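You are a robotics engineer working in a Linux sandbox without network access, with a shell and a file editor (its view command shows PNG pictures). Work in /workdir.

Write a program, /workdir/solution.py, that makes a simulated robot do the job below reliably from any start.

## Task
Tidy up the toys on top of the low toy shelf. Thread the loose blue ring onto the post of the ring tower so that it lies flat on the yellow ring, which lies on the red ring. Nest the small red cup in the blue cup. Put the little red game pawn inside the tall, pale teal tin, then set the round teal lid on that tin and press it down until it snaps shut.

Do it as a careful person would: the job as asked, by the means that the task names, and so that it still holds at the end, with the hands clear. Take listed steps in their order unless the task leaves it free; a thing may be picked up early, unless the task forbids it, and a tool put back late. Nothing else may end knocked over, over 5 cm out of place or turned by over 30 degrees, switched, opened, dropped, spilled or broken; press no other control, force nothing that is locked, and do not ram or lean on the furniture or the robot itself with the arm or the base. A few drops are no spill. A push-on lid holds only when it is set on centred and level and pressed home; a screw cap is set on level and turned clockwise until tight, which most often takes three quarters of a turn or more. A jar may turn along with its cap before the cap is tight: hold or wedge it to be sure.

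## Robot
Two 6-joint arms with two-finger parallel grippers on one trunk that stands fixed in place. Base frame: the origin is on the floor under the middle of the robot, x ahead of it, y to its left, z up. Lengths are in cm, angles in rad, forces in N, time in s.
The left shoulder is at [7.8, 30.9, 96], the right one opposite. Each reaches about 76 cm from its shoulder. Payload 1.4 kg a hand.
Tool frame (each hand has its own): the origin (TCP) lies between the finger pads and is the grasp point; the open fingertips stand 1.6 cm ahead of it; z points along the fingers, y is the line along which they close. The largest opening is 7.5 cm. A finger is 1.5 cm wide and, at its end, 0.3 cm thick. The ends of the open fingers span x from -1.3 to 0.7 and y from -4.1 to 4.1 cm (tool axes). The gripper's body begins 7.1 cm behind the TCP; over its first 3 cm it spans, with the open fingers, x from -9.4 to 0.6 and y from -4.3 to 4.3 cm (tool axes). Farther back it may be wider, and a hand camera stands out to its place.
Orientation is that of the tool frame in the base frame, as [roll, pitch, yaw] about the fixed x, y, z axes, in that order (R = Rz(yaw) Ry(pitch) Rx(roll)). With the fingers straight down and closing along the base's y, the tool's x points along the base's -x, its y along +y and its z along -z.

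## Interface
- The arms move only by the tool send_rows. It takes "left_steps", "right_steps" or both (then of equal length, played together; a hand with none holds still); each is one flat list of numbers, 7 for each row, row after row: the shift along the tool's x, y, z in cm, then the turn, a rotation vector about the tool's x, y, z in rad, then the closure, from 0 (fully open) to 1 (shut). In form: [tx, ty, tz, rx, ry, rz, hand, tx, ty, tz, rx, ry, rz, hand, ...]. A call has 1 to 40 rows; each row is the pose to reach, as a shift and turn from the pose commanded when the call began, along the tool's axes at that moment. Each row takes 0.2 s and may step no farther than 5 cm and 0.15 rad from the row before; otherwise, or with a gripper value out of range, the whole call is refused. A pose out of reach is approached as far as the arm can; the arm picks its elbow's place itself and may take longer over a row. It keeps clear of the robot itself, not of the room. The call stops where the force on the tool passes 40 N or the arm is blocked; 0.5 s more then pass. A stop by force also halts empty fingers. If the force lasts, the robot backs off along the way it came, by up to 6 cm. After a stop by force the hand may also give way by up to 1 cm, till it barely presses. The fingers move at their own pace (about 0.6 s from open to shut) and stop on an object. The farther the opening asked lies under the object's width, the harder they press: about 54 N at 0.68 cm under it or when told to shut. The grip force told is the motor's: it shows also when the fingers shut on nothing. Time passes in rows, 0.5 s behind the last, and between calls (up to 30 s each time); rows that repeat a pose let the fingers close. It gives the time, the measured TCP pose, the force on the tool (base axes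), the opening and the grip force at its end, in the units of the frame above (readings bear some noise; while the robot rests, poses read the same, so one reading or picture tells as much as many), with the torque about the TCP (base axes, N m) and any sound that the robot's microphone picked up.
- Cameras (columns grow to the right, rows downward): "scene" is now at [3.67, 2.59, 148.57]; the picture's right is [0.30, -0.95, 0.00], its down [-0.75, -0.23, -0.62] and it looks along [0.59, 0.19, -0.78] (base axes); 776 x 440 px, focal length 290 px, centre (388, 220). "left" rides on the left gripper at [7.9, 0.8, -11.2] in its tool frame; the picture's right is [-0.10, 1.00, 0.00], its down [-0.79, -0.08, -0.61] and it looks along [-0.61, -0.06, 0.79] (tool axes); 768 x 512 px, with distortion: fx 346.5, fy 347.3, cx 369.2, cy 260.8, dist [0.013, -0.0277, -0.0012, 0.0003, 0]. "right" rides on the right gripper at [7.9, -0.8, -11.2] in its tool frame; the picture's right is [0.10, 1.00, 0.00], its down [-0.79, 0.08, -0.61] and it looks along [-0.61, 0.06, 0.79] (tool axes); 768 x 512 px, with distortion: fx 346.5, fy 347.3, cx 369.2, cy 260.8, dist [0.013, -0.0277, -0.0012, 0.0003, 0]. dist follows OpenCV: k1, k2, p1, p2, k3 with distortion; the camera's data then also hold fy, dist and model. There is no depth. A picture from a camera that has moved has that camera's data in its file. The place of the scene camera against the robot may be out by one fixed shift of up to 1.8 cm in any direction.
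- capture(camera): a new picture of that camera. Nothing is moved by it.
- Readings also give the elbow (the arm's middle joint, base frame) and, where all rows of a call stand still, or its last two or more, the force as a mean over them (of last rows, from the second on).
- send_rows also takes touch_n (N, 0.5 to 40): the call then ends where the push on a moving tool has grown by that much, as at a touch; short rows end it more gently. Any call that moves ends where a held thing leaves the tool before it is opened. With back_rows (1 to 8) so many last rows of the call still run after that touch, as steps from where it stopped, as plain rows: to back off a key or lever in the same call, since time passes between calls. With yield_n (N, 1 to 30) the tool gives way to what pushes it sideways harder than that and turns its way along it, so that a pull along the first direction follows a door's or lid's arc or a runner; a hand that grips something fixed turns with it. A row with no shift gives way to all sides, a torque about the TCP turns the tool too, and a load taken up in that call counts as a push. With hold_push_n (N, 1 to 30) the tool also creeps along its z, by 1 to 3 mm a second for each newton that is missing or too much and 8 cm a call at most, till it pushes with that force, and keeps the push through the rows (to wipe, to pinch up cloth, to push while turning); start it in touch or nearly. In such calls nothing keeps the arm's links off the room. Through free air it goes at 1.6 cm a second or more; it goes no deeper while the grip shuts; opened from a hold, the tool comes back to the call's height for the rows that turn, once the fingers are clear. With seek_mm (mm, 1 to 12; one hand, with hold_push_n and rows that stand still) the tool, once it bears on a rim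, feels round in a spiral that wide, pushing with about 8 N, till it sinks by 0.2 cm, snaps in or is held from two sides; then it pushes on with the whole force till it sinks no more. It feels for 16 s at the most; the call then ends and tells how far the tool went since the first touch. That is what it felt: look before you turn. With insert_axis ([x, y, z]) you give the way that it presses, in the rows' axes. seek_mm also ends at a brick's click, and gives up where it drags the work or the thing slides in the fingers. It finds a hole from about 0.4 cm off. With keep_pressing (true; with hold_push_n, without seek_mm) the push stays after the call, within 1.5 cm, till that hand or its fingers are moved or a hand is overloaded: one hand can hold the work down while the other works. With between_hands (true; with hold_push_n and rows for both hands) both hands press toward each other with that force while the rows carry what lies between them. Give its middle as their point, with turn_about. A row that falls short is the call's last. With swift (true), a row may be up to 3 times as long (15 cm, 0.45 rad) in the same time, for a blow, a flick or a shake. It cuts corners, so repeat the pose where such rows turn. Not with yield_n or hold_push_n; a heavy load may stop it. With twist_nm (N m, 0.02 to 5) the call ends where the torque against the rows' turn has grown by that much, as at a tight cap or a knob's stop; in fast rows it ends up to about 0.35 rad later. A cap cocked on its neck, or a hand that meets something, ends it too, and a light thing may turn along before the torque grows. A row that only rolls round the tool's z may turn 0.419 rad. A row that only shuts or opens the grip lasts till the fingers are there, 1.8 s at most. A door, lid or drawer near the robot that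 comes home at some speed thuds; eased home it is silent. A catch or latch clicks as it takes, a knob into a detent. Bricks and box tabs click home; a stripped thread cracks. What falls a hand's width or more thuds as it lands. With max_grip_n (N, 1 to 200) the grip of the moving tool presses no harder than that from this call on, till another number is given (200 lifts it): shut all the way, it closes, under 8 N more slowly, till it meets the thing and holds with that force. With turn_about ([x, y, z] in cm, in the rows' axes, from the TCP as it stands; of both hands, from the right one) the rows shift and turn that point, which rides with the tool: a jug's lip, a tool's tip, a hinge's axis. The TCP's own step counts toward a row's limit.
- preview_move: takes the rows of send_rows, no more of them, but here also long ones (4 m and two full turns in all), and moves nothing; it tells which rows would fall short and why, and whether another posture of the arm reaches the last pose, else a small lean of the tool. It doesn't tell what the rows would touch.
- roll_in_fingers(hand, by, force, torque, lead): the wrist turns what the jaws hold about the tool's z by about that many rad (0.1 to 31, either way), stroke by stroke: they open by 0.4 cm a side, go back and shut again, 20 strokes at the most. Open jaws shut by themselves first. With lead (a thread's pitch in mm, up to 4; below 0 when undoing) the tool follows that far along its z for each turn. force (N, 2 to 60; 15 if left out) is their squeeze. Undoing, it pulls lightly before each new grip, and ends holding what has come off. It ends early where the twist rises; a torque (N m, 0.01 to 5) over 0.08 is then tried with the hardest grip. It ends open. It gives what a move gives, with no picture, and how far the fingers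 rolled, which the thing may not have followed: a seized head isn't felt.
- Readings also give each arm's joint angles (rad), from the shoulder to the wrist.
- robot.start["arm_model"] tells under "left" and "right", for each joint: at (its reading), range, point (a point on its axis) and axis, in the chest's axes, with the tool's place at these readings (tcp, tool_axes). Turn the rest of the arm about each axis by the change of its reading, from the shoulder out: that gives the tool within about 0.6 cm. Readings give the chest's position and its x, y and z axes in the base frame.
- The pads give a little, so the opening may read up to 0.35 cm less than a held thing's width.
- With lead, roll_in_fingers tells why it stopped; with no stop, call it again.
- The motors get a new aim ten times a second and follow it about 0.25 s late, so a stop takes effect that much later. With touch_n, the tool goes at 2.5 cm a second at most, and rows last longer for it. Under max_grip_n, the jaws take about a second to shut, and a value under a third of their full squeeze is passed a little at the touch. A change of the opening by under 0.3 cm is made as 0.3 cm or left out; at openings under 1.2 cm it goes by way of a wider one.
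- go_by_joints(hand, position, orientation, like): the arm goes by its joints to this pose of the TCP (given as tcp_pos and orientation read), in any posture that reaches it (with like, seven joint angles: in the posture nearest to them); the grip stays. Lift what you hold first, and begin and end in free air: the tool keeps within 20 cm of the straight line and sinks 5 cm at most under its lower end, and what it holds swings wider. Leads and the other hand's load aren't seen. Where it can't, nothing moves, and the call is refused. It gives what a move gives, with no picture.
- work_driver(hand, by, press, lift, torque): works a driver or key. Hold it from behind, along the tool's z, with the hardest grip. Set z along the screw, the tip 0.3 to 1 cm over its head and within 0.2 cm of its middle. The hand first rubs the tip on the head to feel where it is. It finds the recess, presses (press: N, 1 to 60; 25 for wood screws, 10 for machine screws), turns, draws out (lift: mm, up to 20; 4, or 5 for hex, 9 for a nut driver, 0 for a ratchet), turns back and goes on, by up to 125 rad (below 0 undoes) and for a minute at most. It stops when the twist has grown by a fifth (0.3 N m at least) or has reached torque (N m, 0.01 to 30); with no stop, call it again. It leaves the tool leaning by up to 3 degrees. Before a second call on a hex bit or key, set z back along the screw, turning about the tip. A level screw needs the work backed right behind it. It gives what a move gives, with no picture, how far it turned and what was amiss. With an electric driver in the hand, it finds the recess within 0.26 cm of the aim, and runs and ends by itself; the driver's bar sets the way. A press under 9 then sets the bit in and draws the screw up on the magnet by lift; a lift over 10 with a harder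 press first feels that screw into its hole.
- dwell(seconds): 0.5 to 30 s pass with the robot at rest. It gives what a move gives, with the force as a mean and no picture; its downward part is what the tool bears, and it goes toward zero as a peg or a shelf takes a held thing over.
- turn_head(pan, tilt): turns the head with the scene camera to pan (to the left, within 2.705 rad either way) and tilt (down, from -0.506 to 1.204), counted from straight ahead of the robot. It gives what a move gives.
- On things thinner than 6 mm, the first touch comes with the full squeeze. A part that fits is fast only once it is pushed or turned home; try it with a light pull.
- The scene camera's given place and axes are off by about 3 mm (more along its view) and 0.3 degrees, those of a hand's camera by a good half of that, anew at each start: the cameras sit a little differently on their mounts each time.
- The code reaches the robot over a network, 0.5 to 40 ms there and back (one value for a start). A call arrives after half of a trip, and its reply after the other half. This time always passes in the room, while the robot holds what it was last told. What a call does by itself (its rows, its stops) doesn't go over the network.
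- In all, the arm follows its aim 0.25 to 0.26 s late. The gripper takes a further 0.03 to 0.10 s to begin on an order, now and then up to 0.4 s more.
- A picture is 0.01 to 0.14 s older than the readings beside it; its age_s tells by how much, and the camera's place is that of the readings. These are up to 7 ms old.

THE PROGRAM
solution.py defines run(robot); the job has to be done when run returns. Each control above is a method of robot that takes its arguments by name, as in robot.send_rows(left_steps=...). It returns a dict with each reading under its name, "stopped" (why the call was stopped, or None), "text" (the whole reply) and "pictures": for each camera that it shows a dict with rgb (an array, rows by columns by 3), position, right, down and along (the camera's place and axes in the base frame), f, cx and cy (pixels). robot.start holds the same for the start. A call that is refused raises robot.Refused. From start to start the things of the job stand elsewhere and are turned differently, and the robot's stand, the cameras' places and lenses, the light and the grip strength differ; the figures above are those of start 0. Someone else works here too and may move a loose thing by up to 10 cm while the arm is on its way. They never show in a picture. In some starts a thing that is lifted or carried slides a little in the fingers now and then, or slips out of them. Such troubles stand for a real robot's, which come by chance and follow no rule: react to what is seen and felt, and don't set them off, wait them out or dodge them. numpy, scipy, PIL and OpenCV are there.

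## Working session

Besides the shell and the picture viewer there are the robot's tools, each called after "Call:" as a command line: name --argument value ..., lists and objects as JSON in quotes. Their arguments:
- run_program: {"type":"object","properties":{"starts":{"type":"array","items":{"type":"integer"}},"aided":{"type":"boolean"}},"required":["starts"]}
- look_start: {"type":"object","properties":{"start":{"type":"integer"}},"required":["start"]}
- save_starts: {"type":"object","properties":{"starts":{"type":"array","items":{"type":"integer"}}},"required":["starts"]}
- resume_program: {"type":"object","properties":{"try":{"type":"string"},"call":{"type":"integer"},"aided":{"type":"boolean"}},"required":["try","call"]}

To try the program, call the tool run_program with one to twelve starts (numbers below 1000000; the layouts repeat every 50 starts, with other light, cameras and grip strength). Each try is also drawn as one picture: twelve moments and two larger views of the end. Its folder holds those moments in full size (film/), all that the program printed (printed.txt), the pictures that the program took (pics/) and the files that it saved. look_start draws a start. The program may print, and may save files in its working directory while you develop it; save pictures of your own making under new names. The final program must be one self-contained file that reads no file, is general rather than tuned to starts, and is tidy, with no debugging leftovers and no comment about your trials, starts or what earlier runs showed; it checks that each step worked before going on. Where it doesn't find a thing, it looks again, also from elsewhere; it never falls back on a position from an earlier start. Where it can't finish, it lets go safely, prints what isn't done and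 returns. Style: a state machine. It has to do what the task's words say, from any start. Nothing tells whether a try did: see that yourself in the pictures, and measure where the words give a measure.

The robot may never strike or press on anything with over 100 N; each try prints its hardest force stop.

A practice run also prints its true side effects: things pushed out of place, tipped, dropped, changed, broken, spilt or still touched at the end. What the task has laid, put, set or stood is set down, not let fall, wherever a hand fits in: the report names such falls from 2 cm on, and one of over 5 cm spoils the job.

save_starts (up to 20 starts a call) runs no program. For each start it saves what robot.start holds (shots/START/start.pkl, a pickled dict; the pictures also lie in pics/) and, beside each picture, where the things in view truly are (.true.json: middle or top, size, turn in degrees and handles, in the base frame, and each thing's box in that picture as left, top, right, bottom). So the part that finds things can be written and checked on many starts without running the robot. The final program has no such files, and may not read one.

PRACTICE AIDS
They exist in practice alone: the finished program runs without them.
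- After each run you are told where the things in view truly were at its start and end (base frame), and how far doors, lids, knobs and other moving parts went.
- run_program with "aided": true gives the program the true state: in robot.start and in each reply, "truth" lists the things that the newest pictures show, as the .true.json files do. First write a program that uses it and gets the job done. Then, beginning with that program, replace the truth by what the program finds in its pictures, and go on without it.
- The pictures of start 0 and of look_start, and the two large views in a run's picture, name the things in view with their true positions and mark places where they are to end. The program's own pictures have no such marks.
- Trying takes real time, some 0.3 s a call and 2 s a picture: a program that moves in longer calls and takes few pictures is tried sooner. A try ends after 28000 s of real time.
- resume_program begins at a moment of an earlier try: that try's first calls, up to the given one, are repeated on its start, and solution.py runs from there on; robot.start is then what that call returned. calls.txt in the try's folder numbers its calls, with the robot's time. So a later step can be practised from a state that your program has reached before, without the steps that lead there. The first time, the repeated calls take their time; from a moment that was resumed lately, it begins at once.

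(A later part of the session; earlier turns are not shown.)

```bash
cd /workdir && cat src/e_hand_shape.py src/f_hand.py src/g_plan.py
```

```text
# ----------------------------------------------------------------------------- the robot's shape

# Cuts through a finger in the tool frame: z, least x, greatest x, thickness.
FINGER_CUTS = [(1.6, -0.4, 0.6, 0.3), (1.0, -1.2, 0.6, 0.4), (-1.05, -3.0, 0.6, 0.85),
               (-4.3, -6.8, 0.6, 2.3), (-5.3, -9.3, 0.6, 2.8), (-7.1, -9.4, 0.6, 2.8)]
# Edges of an open finger that its camera sees, as lines through points in the tool frame.
FINGER_EDGES = [[(0.6, 4.1, 1.2), (0.6, 4.49, -0.95), (0.6, 6.0, -4.65)],
                [(-4.0, 3.94, -2.2), (-2.0, 3.8, -0.1), (-1.4, 3.79, 0.6)]]


def gripper_pieces(opening):
    """Convex pieces, by their corners in the tool frame, that make up fingers and slides."""
    pieces = [box_corners((-9.4, 0.6), (-4.4, 4.4), (-5.8, -8.6))]
    for side in (-1, 1):
        cuts = [box_corners((low, high), side * (opening / 2 + np.array([0, thick])), [z])
                for z, low, high, thick in FINGER_CUTS]
        pieces += [np.vstack(pair) for pair in zip(cuts, cuts[1:])]
    return pieces


@cache
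def finger_points(opening):
    """Points on the fingers' outer faces, in the tool frame."""
    cuts = np.array(FINGER_CUTS[::-1]).T
    points = []
    for z in np.arange(1.6, -5.9, -0.5):
        low, high, thick = (np.interp(z, cuts[0], column) for column in cuts[1:])
        points += [(x, side * (opening / 2 + thick), z) for side in (-1, 1)
                   for x in np.linspace(low, high, int(high - low) + 2)]
    return np.array(points)


# Balls (x, y, z, radius) in the tool frame that take in the gripper's body and its camera.
BODY_BALLS = np.array(
    [(x, y, -6.6, 0.5) for x in np.linspace(-8.9, 0.1, 10) for y in np.linspace(-3.9, 3.9, 9)]
    + [(x, y, -9.0, 1.2) for x in np.linspace(-8.2, -0.6, 4) for y in (-3.2, 0, 3.2)]
    + [(x, 0, -12.0, 1.4) for x in (0.0, 2.0, 4.0, 6.0)]
    + [(8.5, y, -12.0, 2.3) for y in (-0.8, 0.8)]
    + [(-4.4, 0, z, 3.4) for z in (-11.0, -14.0)])
# How far ahead and how high the part of the trunk reaches that is in the hands' way.
TRUNK_FRONT, TRUNK_TOP = 15.5, 89.0


class Arm:
    """Kinematics. The joints are swing, shoulder, elbow, wrist pitch, wrist side and roll."""
    SHOULDER_OUT, UPPER, FORE, FORE_BEND, WRIST, HAND, TCP_ASIDE = 2.0, 26.4, 25.22, 0.2402, 7.4, 16.63, 4.4
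    LOW = np.array([-2.0, -1.53, 0.47, -1.53, -1.53, -2.05])
    HIGH = np.array([2.0, 2.05, 3.05, 1.53, 1.53, 2.05])

    def __init__(self, start, side):
        points = np.array(start["arm_model"][side]["point"]) + start["chest position"]
        self.base = np.r_[points[0, :2], points[1, 2]]

    def chain(self, joints):
        """The tool's pose, the joints' places and their axes."""
        swing, shoulder, elbow, pitch, side, roll = joints
        out = np.array([np.cos(swing), np.sin(swing), 0])
        aside = np.array([-out[1], out[0], 0])

        def leaning(angle):
            return np.sin(angle) * out + np.cos(angle) * UP

        link, under = leaning(shoulder + elbow + pitch), leaning(shoulder + elbow + pitch + np.pi / 2)
        places = np.cumsum([self.base, self.SHOULDER_OUT * out, self.UPPER * leaning(shoulder),
                            self.FORE * leaning(shoulder + elbow - self.FORE_BEND),
                            self.WRIST * link, np.zeros(3)], axis=0)
        z = np.cos(side) * link + np.sin(side) * aside
        across = np.cos(side) * aside - np.sin(side) * link
        x = np.cos(roll) * under + np.sin(roll) * across
        y = np.cos(roll) * across - np.sin(roll) * under
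        pose = frame(places[5] + self.HAND * z + self.TCP_ASIDE * x, np.column_stack([x, y, z]))
        return pose, places, np.array([UP, aside, aside, aside, -under, z])

    def pose(self, joints):
        return self.chain(joints)[0]

    def joints(self, pose, least_elbow=FORE_BEND):
        """The joints for a pose; for one beyond reach, those that stretch toward it."""
        x, _, z, place = pose[:3].T
        wrist = place - self.HAND * z - self.TCP_ASIDE * x - self.base
        swing = np.arctan2(wrist[1], wrist[0])
        out = np.array([np.cos(swing), np.sin(swing), 0])
        aside = np.array([-out[1], out[0], 0])
        side, lean = np.arcsin(z @ aside), np.arctan2(z @ out, z[2]) % (2 * np.pi)
        link, under = np.sin(lean) * out + np.cos(lean) * UP, np.cos(lean) * out - np.sin(lean) * UP
        roll = np.arctan2(x @ (np.cos(side) * aside - np.sin(side) * link), x @ under)
        far = wrist @ out - self.SHOULDER_OUT - self.WRIST * np.sin(lean)
        high = wrist[2] - self.WRIST * np.cos(lean)
        cosine = (far ** 2 + high ** 2 - self.UPPER ** 2 - self.FORE ** 2) / (2 * self.UPPER * self.FORE)
        bend = max(np.arccos(np.clip(cosine, -1, 1)), least_elbow - self.FORE_BEND)
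        shoulder = np.arctan2(far, high) - np.arctan2(self.FORE * np.sin(bend),
                                                      self.UPPER + self.FORE * np.cos(bend))
        elbow = bend + self.FORE_BEND
        return np.array([swing, shoulder, elbow, lean - shoulder - elbow, side, roll])

    def leeway(self, joints):
        """How far the joints are from their limits. For the elbow, the reach that is left counts."""
        spare_reach = (joints[2] - self.FORE_BEND) ** 2 / 2 - 0.01
        return float(min(*(joints - self.LOW), *(self.HIGH - joints), spare_reach))

    def link_balls(self, joints):
        """Balls (x, y, z, radius) that take in the forearm and the wrist."""
        _, places, axes = self.chain(joints)
        middles = [(places[2] + places[3]) / 2, places[3], places[4], places[4] + 6.5 * axes[4]]
        return np.c_[middles, [4.0, 5.0, 4.5, 5.0]]

    def jacobian(self, joints):
        pose, places, axes = self.chain(joints)
        return np.vstack([np.cross(axes, pose[:3, 3] - places).T, axes.T])


def tool_axes(tilt, heading):
    """Fingers down, then leaning by tilt toward the heading; they close along a level line."""
    return turn(heading * UP) @ turn([0, -tilt, 0]) @ np.diag([-1.0, 1.0, -1.0])



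# ----------------------------------------------------------------------------- a hand

STIFFNESS = np.array([8000, 8000, 8000, 2000, 1000, 1000])  # N cm / rad
FRICTION_LAG = np.array([0.004, 0.015, 0.007, 0.009, 0.003, 0.003])  # at a reach of 50 cm
STRETCHED_ELBOW = 0.8
BACKLASH = np.array([0.0017, 0.0006, 0.0003, 0.0004, 0.0009, 0.0005])
WOBBLE = spread(0.2, 0.2, 0.005, 0.005)
RUN_UP = 2.8


class Setback(Exception):
    """A step has not worked out."""


class Hand:
    """An arm with its gripper and camera.

    The tool's true pose follows from the joints' readings and twelve errors: an offset for each
    joint and a change of the pose as a whole. A Kalman filter learns them from the pictures.
    """

    def __init__(self, robot, side):
        self.robot, self.side, self.reply = robot, side, robot.start
        self.arm = Arm(robot.start, side)
        self.inward = 1 if side == "right" else -1
        self.aim = self.arm.pose(self.joints)
        self.mount = inverse(self.aim) @ View(robot.start["pictures"][side]).pose
        self.way = np.ones(6)
        self.trim = np.zeros(3)
        self.sounds = ""
        self.opening = FULL_OPENING
        self.errors = np.zeros(12)
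        slopes = self.arm.jacobian([0, 0.3, 1.6, 1.0, 0, 0])[:3]
        offsets = np.linalg.inv(np.eye(6) / 0.07 ** 2 + slopes.T @ slopes / 0.8 ** 2)
        self.doubt = block_diag(offsets, spread(1.5, 0.3, 0.004, 0.008))
        self.has_looked = False

    # ---- where it is

    def take(self, reply):
        self.reply = reply
        self.listen(reply)

    def listen(self, reply):
        self.sounds += str(reply.get("heard") or "")

    def reading(self, name):
        return self.reply[f"{self.side}_{name}"]

    @property
    def joints(self):
        swing, shoulder, _, elbow, pitch, side, roll = self.reading("joint angles")
        return np.array([self.inward * swing, shoulder, elbow, pitch,
                         self.inward * (np.pi / 2 - side), self.inward * roll])

    @property
    def offsets(self):
        return self.errors[:6] - BACKLASH * self.way

    def pose_at(self, joints):
        return nudged(self.arm.pose(joints + self.offsets), self.errors[6:])

    @property
    def pose(self):
        return self.pose_at(self.joints)

    def joints_for(self, pose):
        least_elbow = Arm.LOW[2] + max(self.offsets[2], 0)
        return self.arm.joints(nudged(pose, -self.errors[6:]), least_elbow) - self.offsets

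    def leeway(self, pose):
        joints = self.joints_for(pose)
        return min(self.arm.leeway(joints), self.arm.leeway(joints + self.offsets))

    def error_slopes(self):
        return np.c_[self.arm.jacobian(self.joints + self.offsets), np.eye(6)]

    def pose_doubt(self):
        return self.error_slopes() @ self.doubt @ self.error_slopes().T

    def learn(self, pose, doubt):
        """Takes in the tool's pose as a picture has shown it."""
        gain = self.doubt @ self.error_slopes().T @ np.linalg.inv(self.pose_doubt())
        self.doubt = self.doubt + gain @ (doubt - self.pose_doubt()) @ gain.T
        self.errors += gain @ change_to(pose, self.pose)
        self.errors[6:] += change_to(pose, self.pose)
        self.has_looked = True

    # ---- its camera

    def view(self):
        reply = self.robot.capture(camera=self.side)
        self.listen(reply)
        view = View(reply["pictures"][self.side])
        view.pose = self.pose @ self.mount
        if not self.has_looked:
            self.find_fingers(view)
        for piece in gripper_pieces(self.reading("gripper_width")):
            view.paint(view.blind, carry(self.pose, piece), margin=6)
        return view

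    def find_fingers(self, view):
        """Corrects the camera's place on the gripper by the edges of the open fingers."""
        tool, total = self.pose, np.zeros(3)
        for reach in (16, 10, 6, 4):
            rows, misses = [], []
            for edge, side in ((edge, side) for edge in FINGER_EDGES for side in (-1, 1)):
                line = np.vstack([np.linspace(*ends, 8, endpoint=False) for ends in zip(edge, edge[1:])])
                points = carry(tool, line * [1, side, 1])
                pixels = view.project(points)
                normals = np.gradient(pixels, axis=0)[:, ::-1] * [side, -side]
                normals /= np.linalg.norm(normals, axis=1)[:, None]
                offsets = find_edges(view, "dark", pixels, normals, reach)
                rows.extend(-pixel_slopes(view, points, normals)[np.isfinite(offsets)])
                misses.extend(offsets[np.isfinite(offsets)])
            step, _ = robust_step(np.reshape(rows, (-1, 3)), np.array(misses), np.eye(3) / 0.15 ** 2,
                                  total, reach)
            total += step
            view.pose = shifted(view.pose, step)
        self.mount = inverse(tool) @ view.pose

    # ---- its moves

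    def send(self, poses, **options):
        """Commands the poses in turn. A stop is a setback, and so is falling well short."""
        steps = []
        for start, end in zip([self.aim, *poses], poses):
            change = change_to(end, start)
            count = int(max(length(change[:3]) / 4.5, length(change[3:]) / 0.13)) + 1
            steps += [nudged(start, change * (k + 1) / count) for k in range(count)]
        for first in range(0, len(steps), 40):
            rows = []
            for pose in steps[first:first + 40]:
                local = inverse(self.aim) @ pose
                rows += [*local[:3, 3], *turn_vector(local[:3, :3]), 1 - self.opening / FULL_OPENING]
            self.take(self.robot.send_rows(**{f"{self.side}_steps": list(map(float, rows))}, **options))
            self.aim = pose
            if (stop := self.reply["stopped"]) or "out of reach" in self.reply["text"]:
                self.reset_aim()
                if stop or length(change_to(poses[-1], self.aim)[:3]) > 3.5:
                    raise Setback(f"the {self.side} arm was stopped: {stop or 'out of reach'}")
                return

    def reset_aim(self):
        """Makes the pose that the arm has its commanded pose, which a call that ends early leaves unknown."""
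        place, angles = self.reading("tcp_pos"), self.reading("orientation")
        self.aim = frame(place, Rotation.from_euler("xyz", angles).as_matrix())
        with suppress(self.robot.Refused):
            self.take(self.robot.go_by_joints(hand=self.side, position=place, orientation=angles,
                                              like=self.reading("joint angles")))

    def follow(self, path):
        """Takes the joints along the path, each led by the lag that its friction causes.

        A stretched arm goes slowly, for there the hand strays from its readings in quick moves.
        """
        start, lead, poses = self.joints, np.zeros(6), []
        reach = length((self.arm.pose(path[-1])[:3, 3] - self.arm.base)[:2])
        lag = FRICTION_LAG * [1, reach / 50, 1, 1, 1, 1]
        for last, goal in zip([start, *path], path):
            count = 1 + int(np.abs(goal - last).max() / 0.02) * (min(last[2], goal[2]) < STRETCHED_ELBOW)
            for joints in np.linspace(last, goal, count + 1)[1:]:
                lead = np.clip(lead + (goal - last) / count, -lag, lag)
                poses.append(self.arm.pose(np.clip(joints + lead, Arm.LOW - 0.03, Arm.HIGH)))
        self.way = np.where(np.abs(lead) > 0.002, np.sign(lead), self.way)
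        self.doubt[6:, 6:] += WOBBLE * np.clip(np.abs(path[-1] - start).max() / 0.3, 0.1, 1)
        self.send([*poses, poses[-1]])

    def swing_to(self, joints, pace=2.5):
        """Goes by the joints, easing in and out, at about pace cm a row."""
        start, self.trim = self.joints, np.zeros(3)
        poses = [self.arm.pose(between) for between in np.linspace(start, joints, 9)]
        changes = np.array([change_to(*pair) for pair in zip(poses, poses[1:])])
        extent = np.linalg.norm(changes * [1, 1, 1, 28, 28, 28], axis=1).sum()
        self.follow([start + (joints - start) * share for share in easing(extent / pace)])

    def slide_to(self, pose, pace=0.8):
        """Goes along a straight line, easing in and out, at about pace cm a row."""
        start = self.pose
        change = change_to(shifted(pose, self.trim), start)
        extent = length(change * [1, 1, 1, 15, 15, 15])
        self.follow([np.clip(self.joints_for(nudged(start, change * share)), Arm.LOW, Arm.HIGH)
                     for share in easing(extent / pace)])

    def approach(self, pose, way_back):
        """Comes to the pose with a run-up, since the joints stick and jump in short moves.

        What friction leaves of the way is much the same each time, and is made up for in the next.
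        """
        if change_to(self.pose, pose)[:3] @ way_back < 0.6 * RUN_UP:
            self.slide_to(shifted(pose, RUN_UP * way_back))
        self.slide_to(pose)
        self.trim = np.clip(self.trim + 0.6 * change_to(pose, self.pose)[:3], -0.5, 0.5)

    def push_down(self, force):
        """Aims each joint so far past its place that the tool pushes straight down."""
        aim = self.joints - self.arm.jacobian(self.joints)[2] * force / STIFFNESS
        start = self.arm.joints(self.aim)
        self.send([self.arm.pose(start + (aim - start) * share) for share in (0.25, 0.5, 0.75, 1, 1, 1)])

    def set_fingers(self, opening, force=30):
        self.opening = opening
        self.send([self.aim] * 2, max_grip_n=force)


def easing(rows):
    """Shares of a way, one for each of at least so many rows, with a soft start and end."""
    return (1 - np.cos(np.linspace(0, np.pi, int(rows) + 3)[1:])) / 2


# ----------------------------------------------------------------------------- planning

PARKED = np.array([-0.6, -0.35, 1.85, 1.4, 0, 0])
OVERLOOKING = np.array([0.45, -0.1, 1.95, 0.95, 0, 0])
TILTS = np.radians(np.arange(10, 71, 4))
WIDE_TILTS = np.radians(np.arange(-32, 63, 6))
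HEADINGS = np.radians([0, -12, 12, -25, 25, -40, 40, -60, 60])
WIDE_HEADINGS = np.radians([0, -30, 30, -60, 60, -90, 90])
SKEWS = np.radians([0, -25, 25, -50, 50])
TRAVEL_HEIGHT = SHELF_TOP + 16
STAND_OFF = 7.0
HOVER = 1.0
SPARE_REACH = 0.7
BEST_MERIT = 3.75


def grasp_pose(shelf, job, tilt, heading):
    """The tool's pose in which the fingers, leaning by tilt toward the heading, take the job's thing."""
    thing, axes = shelf.things[job.thing], tool_axes(tilt, heading)
    if job is not PAWN:
        across = axes[:, 1] - thing.axis * (axes[:, 1] @ thing.axis)
        axes = turn_onto(axes[:, 1], across / length(across)) @ axes
    height = job.grip_height if thing.tilt < 1 else thing.height * (0.8 if thing.tilt < 2.4 else 0.35)
    pad = [0.1 - 0.42 * job.bite, 0, 1.6 - 0.91 * job.bite]
    pose = frame(thing.place + height * thing.axis - axes @ pad, axes)
    floor = SHELF_TOP + (job.rim if job.wall and shelf.is_at_target(job) else 0)
    return shifted(pose, UP * max(floor + 0.15 - carry(pose, finger_points(0))[:, 2].min(), 0))


def tool_for(hold, foot, heading):
    """The tool's pose that has the held frame upright with its origin at that place."""
    axes = tool_axes(0, heading)
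    axes = turn_onto(axes @ hold[:3, 2], UP) @ axes
    return frame(foot - axes @ hold[:3, 3], axes)


def hold_under(load, tilt, ahead=0.0):
    """The frame that stands upright under the load's points while the tool leans by tilt."""
    axes = tool_axes(tilt, 0)
    points = load @ axes.T
    return frame(np.r_[points[:, :2].mean(axis=0) - [ahead, 0], points[:, 2].min()] @ axes, axes.T)


def way_back(pose):
    """The direction halfway between upward and backward along the fingers."""
    way = UP - pose[:3, 2]
    return way / length(way)


def backed(pose, distance):
    return shifted(pose, distance * way_back(pose))


@dataclass(order=True)
class Stance:
    """A pose of the tool, with its heading and the held frame that it sets so high above a place."""
    merit: float = -np.inf
    pose: np.ndarray = field(default=None, compare=False)
    heading: float = field(default=0.0, compare=False)
    hold: np.ndarray = field(default=None, compare=False)
    height: float = field(default=0.0, compare=False)


class Planner:
    """Finds poses and ways for a hand that keep clear of the trunk, the wall, the shelf and the things."""

    def __init__(self, shelf, hand):
        self.shelf, self.hand = shelf, hand

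    def gaps(self, path, opening, load=None, near=None):
        """The least gap at each of the joint positions. load has points in the tool frame.

        The fingers may touch the thing named near, and then the shelf as well.
        """
        hand = self.hand
        tips = finger_points(round(opening, 1))
        tips = tips if load is None else np.vstack([tips, load])
        local = np.vstack([np.c_[tips, np.zeros(len(tips))], BODY_BALLS])
        balls = np.array([np.vstack([np.c_[carry(hand.pose_at(joints), local[:, :3]), local[:, 3]],
                                     hand.arm.link_balls(joints + hand.offsets) + [*hand.errors[6:9], 0]])
                          for joints in path])
        points, spared = balls[..., :3], np.where(np.arange(balls.shape[1]) < len(tips), 100.0, 0)
        gaps = np.min([np.maximum(points[..., 0] - TRUNK_FRONT, points[..., 2] - TRUNK_TOP),
                       self.shelf.back - points[..., 0],
                       self.shelf.distance(points) + spared * bool(near)], axis=0)
        for thing in self.shelf.things.values():
            close = np.hypot(*(points[..., :2] - thing.place[:2]).T).T < thing.radius + 9
            distances = thing.distance(points[close]) + (spared * close)[close] * (thing.name == near)
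            gaps[close] = np.minimum(gaps[close], distances)
        return (gaps - balls[..., 3]).min(axis=1)

    def merit(self, poses, thing, opening):
        """How good a row of poses at the thing is. The last one is to give a view of it."""
        leeway = min(map(self.hand.leeway, poses))
        eyes = [(pose @ self.hand.mount)[:3, 3] for pose in poses]
        if leeway < 0.02 or min(eye[2] for eye in eyes) < SHELF_TOP + 2:
            return -np.inf
        gap = self.gaps(map(self.hand.joints_for, poses), opening, near=thing.name).min()
        if gap < -0.2:
            return -np.inf
        others = [other for other in self.shelf.things.values() if other.name != thing.name]
        covered = hidden(eyes[-1], thing.points, others).mean()
        return (min(gap, 2.0) + 3 * min(gap - 0.8, 0) - 3 * covered
                + 5 * min(leeway, 0.35) + 15 * min(leeway - 0.17, 0))

    def headings(self, place, turns=HEADINGS):
        """Headings to try at a place, each with its cost."""
        x, y, _ = place - self.hand.arm.base
        return [(np.arctan2(y, x) + turned, 0.4 * abs(turned)) for turned in turns]

    def pick_stance(self, job, tilt):
        thing, best = self.shelf.things[job.thing], Stance()
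        headings = self.headings(thing.place)
        if thing.has_fallen and thing.tilt < 2.4:
            headings = [(np.arctan2(thing.axis[1], thing.axis[0]) + end + turned, 2 * abs(turned))
                        for turned in SKEWS for end in (0, np.pi)]
        for heading, cost in headings:
            if BEST_MERIT - cost > best.merit:
                pose = grasp_pose(self.shelf, job, tilt, heading)
                grip = inverse(pose) @ thing.pose
                upright_at = tilt if job is PAWN else np.arctan2(-grip[0, 2], -grip[2, 2])
                poses = [backed(pose, distance) for distance in (0, STAND_OFF / 2, STAND_OFF)]
                merit = self.merit(poses, thing, job.opening) - cost - abs(upright_at - job.best_tilt) ** 1.5 * 1.5
                best = max(best, Stance(merit, pose, heading, grip))
        return best

    def place_stance(self, job, grip):
        target, best = self.shelf.things[job.target], Stance()
        load = Thing(job.thing, grip).points
        holds = [grip]
        if job is PAWN:
            holds = [hold_under(load, tilt, ahead) for tilt in TILTS for ahead in (-1.6, -0.8, 0, 0.8, 1.6)]
        for height, hold in sorted(((self.lowest_foot(job, hold), hold) for hold in holds),
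                                   key=lambda pair: pair[0]):
            fall = max(height - job.seat - 2.5, 0) * (0.4 if job is PAWN else 1)
            for heading, cost in self.headings(target.place):
                if BEST_MERIT - cost - fall > best.merit:
                    pose = tool_for(hold, target.place + UP * height, heading)
                    hover = shifted(pose, UP * (job.rim + HOVER - height))
                    beyond = shifted(hover, turn(heading * UP) @ [SPARE_REACH, 0, RUN_UP])
                    if self.hand.leeway(pose) > 0.02:
                        poses = [beyond, hover] if job is PAWN else [beyond, pose, hover]
                        merit = self.merit(poses, target, job.release_opening)
                        best = max(best, Stance(merit - cost - fall, pose, heading, hold, height))
        return best

    @staticmethod
    def lowest_foot(job, hold):
        """How low the held frame can go in the target before the gripper comes near its wall."""
        if not job.wall:
            return job.seat
        fingers = np.vstack([finger_points(job.width), finger_points(job.release_opening)])
        balls = np.vstack([np.c_[fingers, np.zeros(len(fingers))], BODY_BALLS])
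        points = carry(inverse(hold), balls[:, :3])
        over_wall = np.abs(np.hypot(points[:, 0], points[:, 1]) - job.wall) < balls[:, 3] + 0.5
        return max(job.seat, (job.rim + 0.3 - points[:, 2] + balls[:, 3])[over_wall].max(initial=0))

    def rest_stance(self, job, grip):
        """Where the held thing is best set on the shelf: in the open, and as upright as can be."""
        shelf, best = self.shelf, Stance()
        spots = level_grid(np.arange(shelf.front + 8, shelf.back - 7, 3.0), np.arange(-21.0, 22, 3)).reshape(-1, 3)
        room = np.min([thing.distance(spots + UP) for thing in shelf.things.values()], axis=0)
        appeal = np.minimum(room, 9) - 0.1 * np.linalg.norm(spots[:, :2] - [shelf.front, 0], axis=1)
        load = Thing(job.thing, grip).points
        holds = [grip] + [hold_under(load, tilt) for tilt in WIDE_TILTS]
        for hold in sorted(holds, key=lambda hold: -hold[:3, 2] @ grip[:3, 2]):
            askew = 5 * length(hold[:3, 2] - grip[:3, 2])
            for spot in spots[np.argsort(-appeal)[:12]]:
                for heading, cost in self.headings(spot, WIDE_HEADINGS):
                    if BEST_MERIT - cost - askew > best.merit:
                        pose = tool_for(hold, spot, heading)
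                        merit = self.merit([pose, backed(pose, STAND_OFF)], Thing(job.thing, pose @ grip), job.opening)
                        best = max(best, Stance(merit - cost - askew, pose, heading, hold))
        return best

    def view_stance(self, thing, slant):
        """Where the hand best looks at the thing from above the tall toys, turned by about slant."""
        best = Stance()
        for tilt in (0.2, 0.4, 0.6):
            for heading, cost in self.headings(thing.place):
                axes = tool_axes(tilt, heading + slant)
                pose = frame(thing.middle + axes[:, 2] * (TRAVEL_HEIGHT + 4 - thing.middle[2]) / axes[2, 2], axes)
                best = max(best, Stance(self.merit([pose], thing, self.hand.opening) - cost - tilt, pose))
        return best

    def retreats(self, joints, load):
        """Ways, as lists of joint positions, that lead from a place to above the tall toys."""
        pose = self.hand.pose_at(joints)
        rise = TRAVEL_HEIGHT - carry(pose, finger_points(0) if load is None else load)[:, 2].min()
        ways = [UP - back * pose[:3, 2] for back in (0, 1, 3)]
        raised = [np.clip(self.hand.joints_for(shifted(pose, way * max(rise, 4) / way[2])),
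                          Arm.LOW + 0.05, Arm.HIGH - 0.05) for way in ways]
        folded = np.r_[joints[0], PARKED[1:]]
        return [[]] * int(rise < 1.5) + [[stop] for stop in raised] + [[raised[1], folded], [folded]]

    def route(self, goal, load=None):
        """The joint positions by which the hand gets to the goal on the shortest clear way."""
        start, opening = self.hand.joints, self.hand.opening
        routes = [np.array([start, *out, *back[::-1], goal])
                  for out in self.retreats(start, load) for back in self.retreats(goal, load)]
        if length(change_to(self.hand.pose_at(goal), self.hand.pose)[:3]) < 3:
            routes.append(np.array([start, goal]))
        ends = self.gaps([start, goal], opening, load)
        shortfalls = []
        routes.sort(key=lambda route: np.linalg.norm(np.diff(route, axis=0), axis=1).sum() + 0.1 * len(route))
        for route in routes:
            path = np.vstack([np.linspace(a, b, int(length(b - a) / 0.06) + 2) for a, b in zip(route, route[1:])])
            from_ends = np.linalg.norm(path[:, None] - [start, goal], axis=2)
            wanted = np.minimum((ends - 0.2 + 6 * from_ends).min(axis=1), 2.5)
            shortfalls.append((wanted - self.gaps(path, opening, load)).max())
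            if shortfalls[-1] < 0:
                break
        if min(shortfalls) > 1.5:
            raise Setback(f"the {self.hand.side} hand has no clear way")
        return routes[np.argmin(shortfalls)][1:]


@dataclass
class Plan:
    merit: float
    hand: Hand
    tilt: float
    heading: float


def plan_job(shelf, hands, job, failed):
    """The hand, tilt and heading with which the thing is best taken, shunning plans that have failed.

    A grip that can't take it to its target will do if need be, for it can be set down on the way.
    """
    plans = []
    for hand in hands:
        planner = Planner(shelf, hand)
        for tilt in WIDE_TILTS if shelf.things[job.thing].has_fallen else TILTS:
            pick = planner.pick_stance(job, tilt)
            if pick.pose is not None:
                place = max(planner.place_stance(job, pick.hold).merit, -6)
                failures = sum(plan.hand is hand and abs(plan.tilt - tilt) < 0.2 for plan in failed)
                plans.append(Plan(pick.merit + place - 0.7 * failures, hand, tilt, pick.heading))
    if not plans:
        raise Setback(f"no hand can get at the {job.thing}")
    return max(plans, key=lambda plan: plan.merit)
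```

```bash
cd /workdir && cat src/h_tidier.py
```

```text
# ----------------------------------------------------------------------------- the state machine

HEAD_POSES = [(0.0, 1.0), (0.3, 0.85), (-0.3, 1.15)]
SEARCH_SPOTS = [(depth, side) for side in (0, 18, 36, -18, -36) for depth in (9, 20)]
VIEW_SLANTS = (0, 0, 0.7, -0.7)
HELD_FAST = spread(0.04, 0.04, 0.006, 0.006)
SLID = spread(0.4, 0.4, 0.08, 0.08)
LID_SHIFTS = (0, 0, 0.15, -0.15, 0, 0.3, -0.3)
MOST_SETBACKS = 9


class State(Enum):
    SURVEY = auto()
    CHOOSE = auto()
    SEARCH = auto()
    INSPECT = auto()
    PLAN = auto()
    REACH = auto()
    GRASP = auto()
    CARRY = auto()
    LOWER = auto()
    SEAT = auto()
    PRESS = auto()
    LIFT_OFF = auto()
    RELEASE = auto()
    CHECK = auto()
    RECOVER = auto()
    SET_DOWN = auto()
    GIVE_UP = auto()
    DONE = auto()


class Tidier:
    """Each state is a method that returns the next state, or raises a Setback."""

    def __init__(self, robot):
        self.robot = robot
        self.hands = [Hand(robot, side) for side in ("left", "right")]
        self.hand = self.hands[0]
        self.shelf = self.view = None
        self.job = self.plan_made = self.stance = self.grip = self.slipped_at = None
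        self.pushes, self.is_in_line, self.lid_is_shut = 0, False, False
        self.done, self.missed, self.setbacks, self.failed_plans = set(), set(), Counter(), []

    def run(self):
        state = State.SURVEY
        while state is not State.DONE:
            try:
                state = getattr(self, state.name.lower())()
            except (Setback, self.robot.Refused, np.linalg.LinAlgError) as setback:
                print(f"{state.name}: {setback}")
                self.setbacks[self.job] += 1
                if state is State.REACH:
                    self.failed_plans.append(self.plan_made)
                state = State.RECOVER if self.setbacks[self.job] < 2 * MOST_SETBACKS else State.GIVE_UP
        for job in JOBS:
            print(f"{'Done' if job in self.done else 'NOT done'}: {job.wording}")

    # ---- seeing

    def look(self, *needed, wary=False):
        """Takes a picture with the working hand and updates its pose, its grip and the things.

        Tells which things have been moved. A needed one has to show; if wary, so has any in view.
        """
        hand, shelf, before = self.hand, self.shelf, dict(self.shelf.things)
        view = self.view = hand.view()
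        shelf.balance(view, hand.side)
        leans = [0] if hand.has_looked else [0, -0.07, 0.07]
        fit, things, camera = max((self.fit_hand_view(view, [a, b, 0]) for a in leans for b in leans),
                                  key=lambda outcome: outcome[0].confirmed)
        lost = []
        if doubted := self.doubted(fit.matches):
            view.pose = camera if fit.confirmed > 60 else hand.pose @ hand.mount
            shelf.search(view, doubted, sure=0.8)
            lost = [name for name in doubted if name not in shelf.things and fit.matches[name].share < 0.2]
            shelf.things = before | shelf.things
            fit, things, camera = self.fit_hand_view(view, change_to(view.pose, hand.pose @ hand.mount)[3:])
        seen = {name for name, match in fit.matches.items() if match.is_fair}
        shelf.things.update({thing.name: thing for thing in things if thing.name in seen})
        if seen:
            hand.learn(camera @ inverse(hand.mount), fit.doubt)
        view.pose = hand.pose @ hand.mount
        if self.grip is not None and (self.fit_grip(view) or self.job is PAWN):
            seen.add(self.job.thing)
        for name in [*needed, *(name for name in lost if wary and name not in self.missed)]:
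            if name not in seen:
                self.missed.add(name)
                if self.job and name == self.job.thing:
                    shelf.things.pop(name, None)
                raise Setback(f"the {name} does not show where it should be")
        return [name for name, thing in before.items() if length(shelf.things[name].middle - thing.middle) > 2
                or length(shelf.things[name].axis - thing.axis) > 0.4]

    def doubted(self, matches):
        """The things that don't fit a hand's view as they should. The job's own has to fit well."""
        least = dict.fromkeys(matches, 0.35)
        if self.job is not None:
            least[self.job.thing] = 0.7
            if self.shelf.is_at_target(self.job):
                least[self.job.target] = 0
        return [name for name, match in matches.items() if match.expected > 20 and match.share < least[name]]

    def fit_hand_view(self, view, lean):
        """Fits copies of the things to a hand's view, starting with the tool turned by lean."""
        hand = self.hand
        tool = nudged(hand.pose, np.r_[0, 0, 0, lean])
        view.pose = tool @ hand.mount
        things = self.shelf.copies()
        standing = STANDING if hand.has_looked else ON_SHELF / 4
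        doubts = {thing.name: LOOSE if thing.is_loose else standing for thing in things}
        held = None
        if self.grip is not None:
            held = Thing(self.job.thing, tool @ self.grip)
            things.append(held)
        reaches = (24, 16, 10, 6, 4, 3, 3) if hand.has_looked else (40, 30, 20, 12, 8, 5, 3, 3)
        return fit_view(view, things, doubts, reaches, hand.pose_doubt(), tool[:3, 3], held), things, view.pose

    def fit_grip(self, view):
        """Refines how the thing sits in the fingers, or finds it anew where it has slid."""
        name, others = self.job.thing, self.shelf.things.values()
        kept, slid = (Thing(name, self.hand.pose @ self.grip) for _ in range(2))
        fit_view(view, [slid, *others], {name: SLID}, (24, 16, 10, 6, 4))
        outcomes = []
        for held, trust in ((kept, 1.0), (slid, 0.85)):
            held.parts = [replace(part, look=part.look and "plain") for part in held.parts]
            match = fit_view(view, [held, *others], {name: HELD_FAST}, (4, 3, 3)).matches[name]
            outcomes.append((trust * match.confirmed, match, held))
        _, match, held = max(outcomes, key=lambda outcome: outcome[0])
        if match.is_fair:
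            self.grip = inverse(self.hand.pose) @ held.pose
        return match.is_fair

    def sees_into_tin(self):
        """Whether a new picture has the tin's dark opening where it belongs."""
        tin, lid = self.shelf.things["tin"], Thing("lid", self.hand.pose @ self.grip)
        _, _, offsets = measure(self.hand.view(), replace(tin, parts=tin.parts[:1]), [lid], 12)
        return np.isfinite(offsets).sum() > 0.4 * len(offsets)

    def look_from_head(self, pan, tilt):
        """Takes a scene picture and searches it for the toys that are not where they were."""
        self.robot.turn_head(pan=pan, tilt=tilt)
        view = View(self.robot.capture(camera="scene")["pictures"]["scene"])
        self.shelf = shelf = self.shelf or Shelf(view)
        shelf.balance(view, "scene")
        if "plant" not in shelf.things:
            shelf.find_plant(view)
        things = shelf.copies()
        fit = fit_view(view, things, {thing.name: STANDING for thing in things}, (8, 5, 3, 3),
                       spread(1.5, 1.5, 0.007, 0.007), view.pose[:3, 3])
        kept = {thing.name for thing in things if fit.matches[thing.name].share > 0.5 and not thing.is_loose
                and length(thing.place - shelf.things[thing.name].place) < 1}
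        shelf.search(view, [name for name in self.toys_out() if name not in kept], sure=0.5)

    def toys_out(self):
        """The toys that are neither put away nor in the hand."""
        away = [job.thing for job in JOBS if job in self.done or (job is self.job and self.grip is not None)]
        return [name for name in TOYS if name not in away]

    def missing(self):
        return [name for name in self.toys_out() if name not in self.shelf.things]

    def is_met(self):
        """Whether the job's thing is where it belongs, by all that has been seen and heard."""
        job, shelf = self.job, self.shelf
        if not shelf.is_at_target(job):
            return False
        if job in (PAWN, LID):
            return job is PAWN or self.lid_is_shut
        thing = shelf.things[job.thing]
        if job is CUP:
            return not thing.has_fallen and not shelf.sticks_out(self.view, job)
        miss = thing.place - shelf.seated(job).place
        return length(miss[:2]) < 1.0 and miss[2] < 1.1 and thing.tilt < 0.25

    # ---- moving

    @property
    def planner(self):
        return Planner(self.shelf, self.hand)

    @property
    def load(self):
        """Points of the held thing in the tool frame."""
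        return None if self.grip is None else Thing(self.job.thing, self.grip).points

    def use(self, hand):
        if hand is not self.hand:
            self.park()
            self.hand = hand

    def travel(self, joints, watching=True):
        """Goes there over the toys. False where it halts because one of them has been moved."""
        for stop in self.planner.route(joints, self.load):
            self.hand.swing_to(stop, pace=2.5 if self.grip is None else 1.6)
            if self.grip is not None:
                self.check_grip()
            if watching and self.look(wary=True):
                return False
        return True

    def park(self):
        parked = PARKED * [self.hand.inward, 1, 1, 1, 1, 1]
        if np.abs(self.hand.joints - parked).max() > 0.1:
            self.travel(parked, watching=False)

    def go_and_see(self, thing):
        """Looks at the thing from above with the hand that is best placed, or that holds a toy.

        After each setback it looks from another side.
        """
        hands = self.hands if self.grip is None else [self.hand]
        slant = VIEW_SLANTS[int(self.setbacks[self.job]) % len(VIEW_SLANTS)]
        stance, hand = max(((Planner(self.shelf, hand).view_stance(thing, slant), hand) for hand in hands),
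                           key=lambda pair: pair[0].merit + (pair[1] is self.hand))
        if stance.pose is not None:
            self.use(hand)
            self.travel(hand.joints_for(stance.pose), watching=False)
        self.look()

    def is_over_target(self, pose):
        target = self.shelf.things.get(self.job.target)
        return target is not None and length((pose[:3, 3] - target.place)[:2]) < target.radius + 1

    def rise(self):
        """Lifts the hand a little. Over the target it goes straight up till it is above the rim."""
        hand = self.hand
        lowest = carry(hand.pose, finger_points(0) if self.grip is None else self.load)[:, 2].min()
        if self.is_over_target(hand.pose):
            hand.slide_to(shifted(hand.pose, UP * max(SHELF_TOP + self.job.rim + RUN_UP - lowest, 0)))
        elif lowest < TRAVEL_HEIGHT - 3:
            hand.slide_to(backed(shifted(hand.pose, UP), 3))

    def pick_pose(self):
        return grasp_pose(self.shelf, self.job, self.plan_made.tilt, self.plan_made.heading)

    def place_pose(self, height):
        """The tool's pose that has the held thing's foot so high above the target's foot."""
        hold = self.stance.hold if self.job is PAWN else self.grip
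        return tool_for(hold, self.shelf.things[self.job.target].place + UP * height, self.stance.heading)

    def line_up(self, goal, way, aside, up, *needed):
        """Approaches the goal till a picture shows the hand no farther aside and up or down from it.

        False where a thing has been moved.
        """
        for attempt in range(5):
            self.hand.approach(goal(), way)
            if self.look(*needed):
                return False
            miss = change_to(goal(), self.hand.pose)
            if length(miss[:2]) < aside * (1 + 0.35 * attempt) and abs(miss[2]) < up + 0.06 * attempt:
                return True
        raise Setback(f"the hand does not come into line with the {needed[-1]}")

    def holds(self):
        return -0.7 < self.hand.reading("gripper_width") - self.job.width < 0.4

    def check_grip(self):
        if not self.holds():
            raise Setback(f"the fingers do not hold the {self.job.thing} "
                          f"(opening {self.hand.reading('gripper_width')} cm)")

    def has_snapped(self):
        self.lid_is_shut |= self.job is LID and "snap" in self.hand.sounds
        return self.job is LID and self.lid_is_shut

    # ---- the states

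    def survey(self):
        """With the arms out of the way, finds the toys."""
        if self.shelf is None:
            for hand in self.hands:
                hand.reset_aim()
                hand.swing_to(np.r_[hand.joints[0], PARKED[1:]])
                hand.swing_to(PARKED * [hand.inward, 1, 1, 1, 1, 1])
        else:
            self.park()
        for head_pose in HEAD_POSES:
            self.look_from_head(*head_pose)
            if not self.missing():
                break
        for hand in self.hands:
            if not hand.has_looked:
                self.use(hand)
                self.travel(OVERLOOKING * [hand.inward, 1, 1, 1, 1, 1], watching=False)
                self.look()
                self.park()
        return State.CHOOSE

    def choose(self):
        """Takes up the next job that is still to do."""
        left = [job for job in JOBS if job not in self.done and self.setbacks[job] < MOST_SETBACKS
                and (job is not LID or PAWN in self.done)]
        if not left:
            self.park()
            return State.DONE
        if self.job is not left[0]:
            self.job, self.slipped_at, self.failed_plans = left[0], None, []
        if {self.job.thing, self.job.target} & set(self.missing()):
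            return State.SEARCH
        is_upset = self.shelf.things[self.job.thing].has_fallen or self.shelf.is_at_target(self.job)
        return State.INSPECT if is_upset else State.PLAN

    def search(self):
        """Looks for what the job lacks with the hands' cameras: at its target, then all over the shelf.

        A pawn that has slipped out right over the tin and lies nowhere else is in the tin.
        """
        job, shelf = self.job, self.shelf
        spots = [Thing("pawn", frame([shelf.front + depth, side, SHELF_TOP])) for depth, side in SEARCH_SPOTS]
        for spot in [thing for thing in shelf.copies() if thing.name == job.target] + spots:
            self.go_and_see(spot)
            shelf.search(self.view, self.missing(), sure=0.8)
            if job.thing in shelf.things and job.target in shelf.things:
                return State.CHOOSE
        if job is PAWN and self.slipped_at is not None and self.is_over_target(self.slipped_at):
            shelf.things[job.thing] = shelf.seated(job)
            return State.CHECK
        self.setbacks[job] += 2
        raise Setback(f"not to be found: {', '.join(self.missing())}")

    def inspect(self):
        """Takes a close look at a thing that seems to have fallen over or to be on its target."""
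        self.go_and_see(self.shelf.things[self.job.thing])
        return State.CHECK if self.is_met() else State.PLAN

    def plan(self):
        self.plan_made = plan_job(self.shelf, self.hands, self.job, self.failed_plans)
        self.use(self.plan_made.hand)
        return State.REACH

    def reach(self):
        """Brings the open fingers round the thing, looking at it on the way."""
        hand, name, way = self.hand, self.job.thing, way_back(self.pick_pose())
        hand.set_fingers(self.job.opening)
        arrived = (self.travel(hand.joints_for(backed(self.pick_pose(), STAND_OFF)))
                   and self.line_up(lambda: backed(self.pick_pose(), RUN_UP), way, 0.6, 0.8, name)
                   and self.line_up(self.pick_pose, way, 0.25, 0.3, name))
        if not arrived:
            self.setbacks[self.job] += 0.5
            return State.CHOOSE
        return State.CHECK if self.is_met() else State.GRASP

    def grasp(self):
        """Shuts the fingers on the thing and lifts it."""
        hand, job = self.hand, self.job
        hand.set_fingers(0, job.force)
        self.check_grip()
        self.grip = inverse(hand.pose) @ self.shelf.things.pop(job.thing).pose
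        self.grip[1, 3] = 0
        hand.sounds, self.pushes, self.lid_is_shut = "", 0, False
        self.rise()
        self.check_grip()
        self.look(job.thing)
        return State.CARRY

    def carry(self):
        """Takes the thing to above its target."""
        self.stance = self.planner.place_stance(self.job, self.grip)
        if self.stance.pose is None or self.stance.merit < -6:
            self.setbacks[self.job] += 1
            return State.SET_DOWN
        above = self.place_pose(self.job.rim + HOVER + RUN_UP)
        if not self.travel(self.hand.joints_for(above)):
            return self.carry_anew()
        return State.SEAT if self.job is LID else State.LOWER

    def carry_anew(self):
        self.setbacks[self.job] += 0.5
        return State.CARRY if self.setbacks[self.job] < MOST_SETBACKS else State.SET_DOWN

    def lower(self):
        """Lines the thing up over the target's rim, and lowers it as far as the fingers can go."""
        hand, job = self.hand, self.job
        if not self.line_up(lambda: self.place_pose(job.rim + HOVER), UP, job.tolerance, 0.7, job.thing, job.target):
            return self.carry_anew()
        for height in np.linspace(job.rim, self.stance.height, int((job.rim - self.stance.height) / 2.5) + 2)[1:]:
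            hand.slide_to(self.place_pose(height), pace=0.5)
            if change_to(hand.pose, self.place_pose(height))[2] > 1.3:
                raise Setback(f"the {job.thing} does not go down")
        self.check_grip()
        if job.target in self.look(job.target):
            raise Setback(f"the {job.target} has been moved")
        return State.RELEASE

    def seat(self):
        """Sets the lid on the middle of the rim, or a little beside it where it has not gone home there."""
        hand, job = self.hand, self.job
        for _ in range(3):
            if hand.leeway(self.place_pose(job.rim + RUN_UP)) < 0.02:
                return self.carry_anew()
            hand.slide_to(self.place_pose(job.rim + RUN_UP))
            if self.look(job.thing, job.target):
                return self.carry_anew()
            if length(change_to(self.place_pose(job.rim + RUN_UP), hand.pose) * [1, 1, 0, 20, 20, 0]) < 0.6:
                break
        shift = LID_SHIFTS[int(self.pushes)]
        goal = shifted(self.place_pose(job.rim - 0.2), turn(self.stance.heading * UP) @ [shift, 0, 0])
        hand.approach(goal, UP)
        hand.trim[2] = 0
        self.is_in_line = length(change_to(goal, hand.pose)[:2]) < job.tolerance
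        self.check_grip()
        return State.PRESS

    def press(self):
        """Pushes harder and harder till the lid has snapped, then eases off. One set askew is spared."""
        self.pushes += 1 if self.is_in_line else 0.5
        for force in (6, 11, 15, 19, 24) if self.is_in_line else (6, 11, 15):
            if force < 15 or not self.has_snapped():
                with suppress(Setback):
                    self.hand.push_down(force)
                self.check_grip()
        self.hand.push_down(2)
        return State.RELEASE if self.has_snapped() else State.LIFT_OFF

    def lift_off(self):
        """Lifts a lid that has not snapped. If the tin comes along, it is shut after all."""
        hand, start = self.hand, self.hand.pose
        hand.slide_to(self.place_pose(self.job.rim + RUN_UP), pace=0.5)
        self.check_grip()
        if self.has_snapped() or not self.sees_into_tin():
            self.lid_is_shut = True
            hand.slide_to(start, pace=0.4)
            return State.PRESS
        if self.pushes >= len(LID_SHIFTS):
            raise Setback("the lid does not snap shut")
        return State.SEAT

    def release(self):
        """Opens the fingers and draws them away."""
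        hand, job = self.hand, self.job
        clear = self.place_pose(job.rim + HOVER) if job is PAWN else shifted(hand.pose, 2.5 * UP)
        hand.set_fingers(job.release_opening)
        self.grip, self.slipped_at, self.shelf.things[job.thing] = None, None, self.shelf.seated(job)
        hand.slide_to(clear)
        hand.slide_to(backed(hand.pose, 4))
        if job is PAWN:
            self.look(job.target)
            self.shelf.search(self.view, [job.thing], sure=0.8)
        else:
            self.look(job.thing)
        return State.CHECK

    def check(self):
        """Ticks the job off if the thing is where it belongs."""
        if not self.is_met():
            raise Setback(f"the {self.job.thing} does not sit right on the {self.job.target}")
        self.shelf.join(self.job)
        self.done.add(self.job)
        return State.SURVEY

    def recover(self):
        """Gets the hand free after a setback, and takes stock of what it holds."""
        hand, job = self.hand, self.job
        if job is None:
            return State.SURVEY
        hand.take(self.robot.dwell(seconds=1.0))
        if self.grip is not None and not self.holds():
            self.grip, self.slipped_at = None, hand.pose @ self.grip
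        if self.grip is None:
            if hand.opening == 0:
                hand.set_fingers(job.release_opening)
            self.rise()
            return State.SURVEY
        if self.has_snapped():
            return State.RELEASE
        self.rise()
        if self.setbacks[job] % 3 >= 2 or self.setbacks[job] >= MOST_SETBACKS or self.pushes >= len(LID_SHIFTS):
            return State.SET_DOWN
        self.go_and_see(self.shelf.things[job.target])
        return State.CARRY

    def set_down(self):
        """Sets the held thing on the shelf, to be taken anew. A fallen cup tips upright there."""
        hand, job = self.hand, self.job
        stance = self.planner.rest_stance(job, self.grip)
        if stance.pose is None:
            return State.GIVE_UP
        self.travel(hand.joints_for(backed(stance.pose, STAND_OFF)), watching=False)
        if self.look():
            raise Setback("a toy has been moved")
        lowest = carry(stance.pose, self.load)[:, 2].min()
        hand.approach(shifted(stance.pose, UP * (SHELF_TOP - lowest)), way_back(stance.pose))
        foot = (hand.pose @ self.grip)[:2, 3]
        hand.set_fingers(job.opening)
        self.grip, self.shelf.things[job.thing] = None, Thing(job.thing, frame([*foot, SHELF_TOP]))
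        hand.slide_to(backed(hand.pose, STAND_OFF))
        return State.SURVEY

    def give_up(self):
        """Lowers what the hand holds till it rests on something, lets go and draws the hand away."""
        hand = self.hand
        with suppress(Setback, self.robot.Refused):
            if self.grip is not None:
                way_down = SHELF_TOP - carry(hand.pose, self.load)[:, 2].min()
                hand.send([shifted(hand.aim, way_down * UP)], touch_n=10)
        with suppress(Setback, self.robot.Refused):
            self.grip = None
            hand.set_fingers(FULL_OPENING)
            hand.slide_to(backed(hand.pose, STAND_OFF))
            if self.shelf is not None:
                self.park()
        return State.DONE


def run(robot):
    Tidier(robot).run()
```

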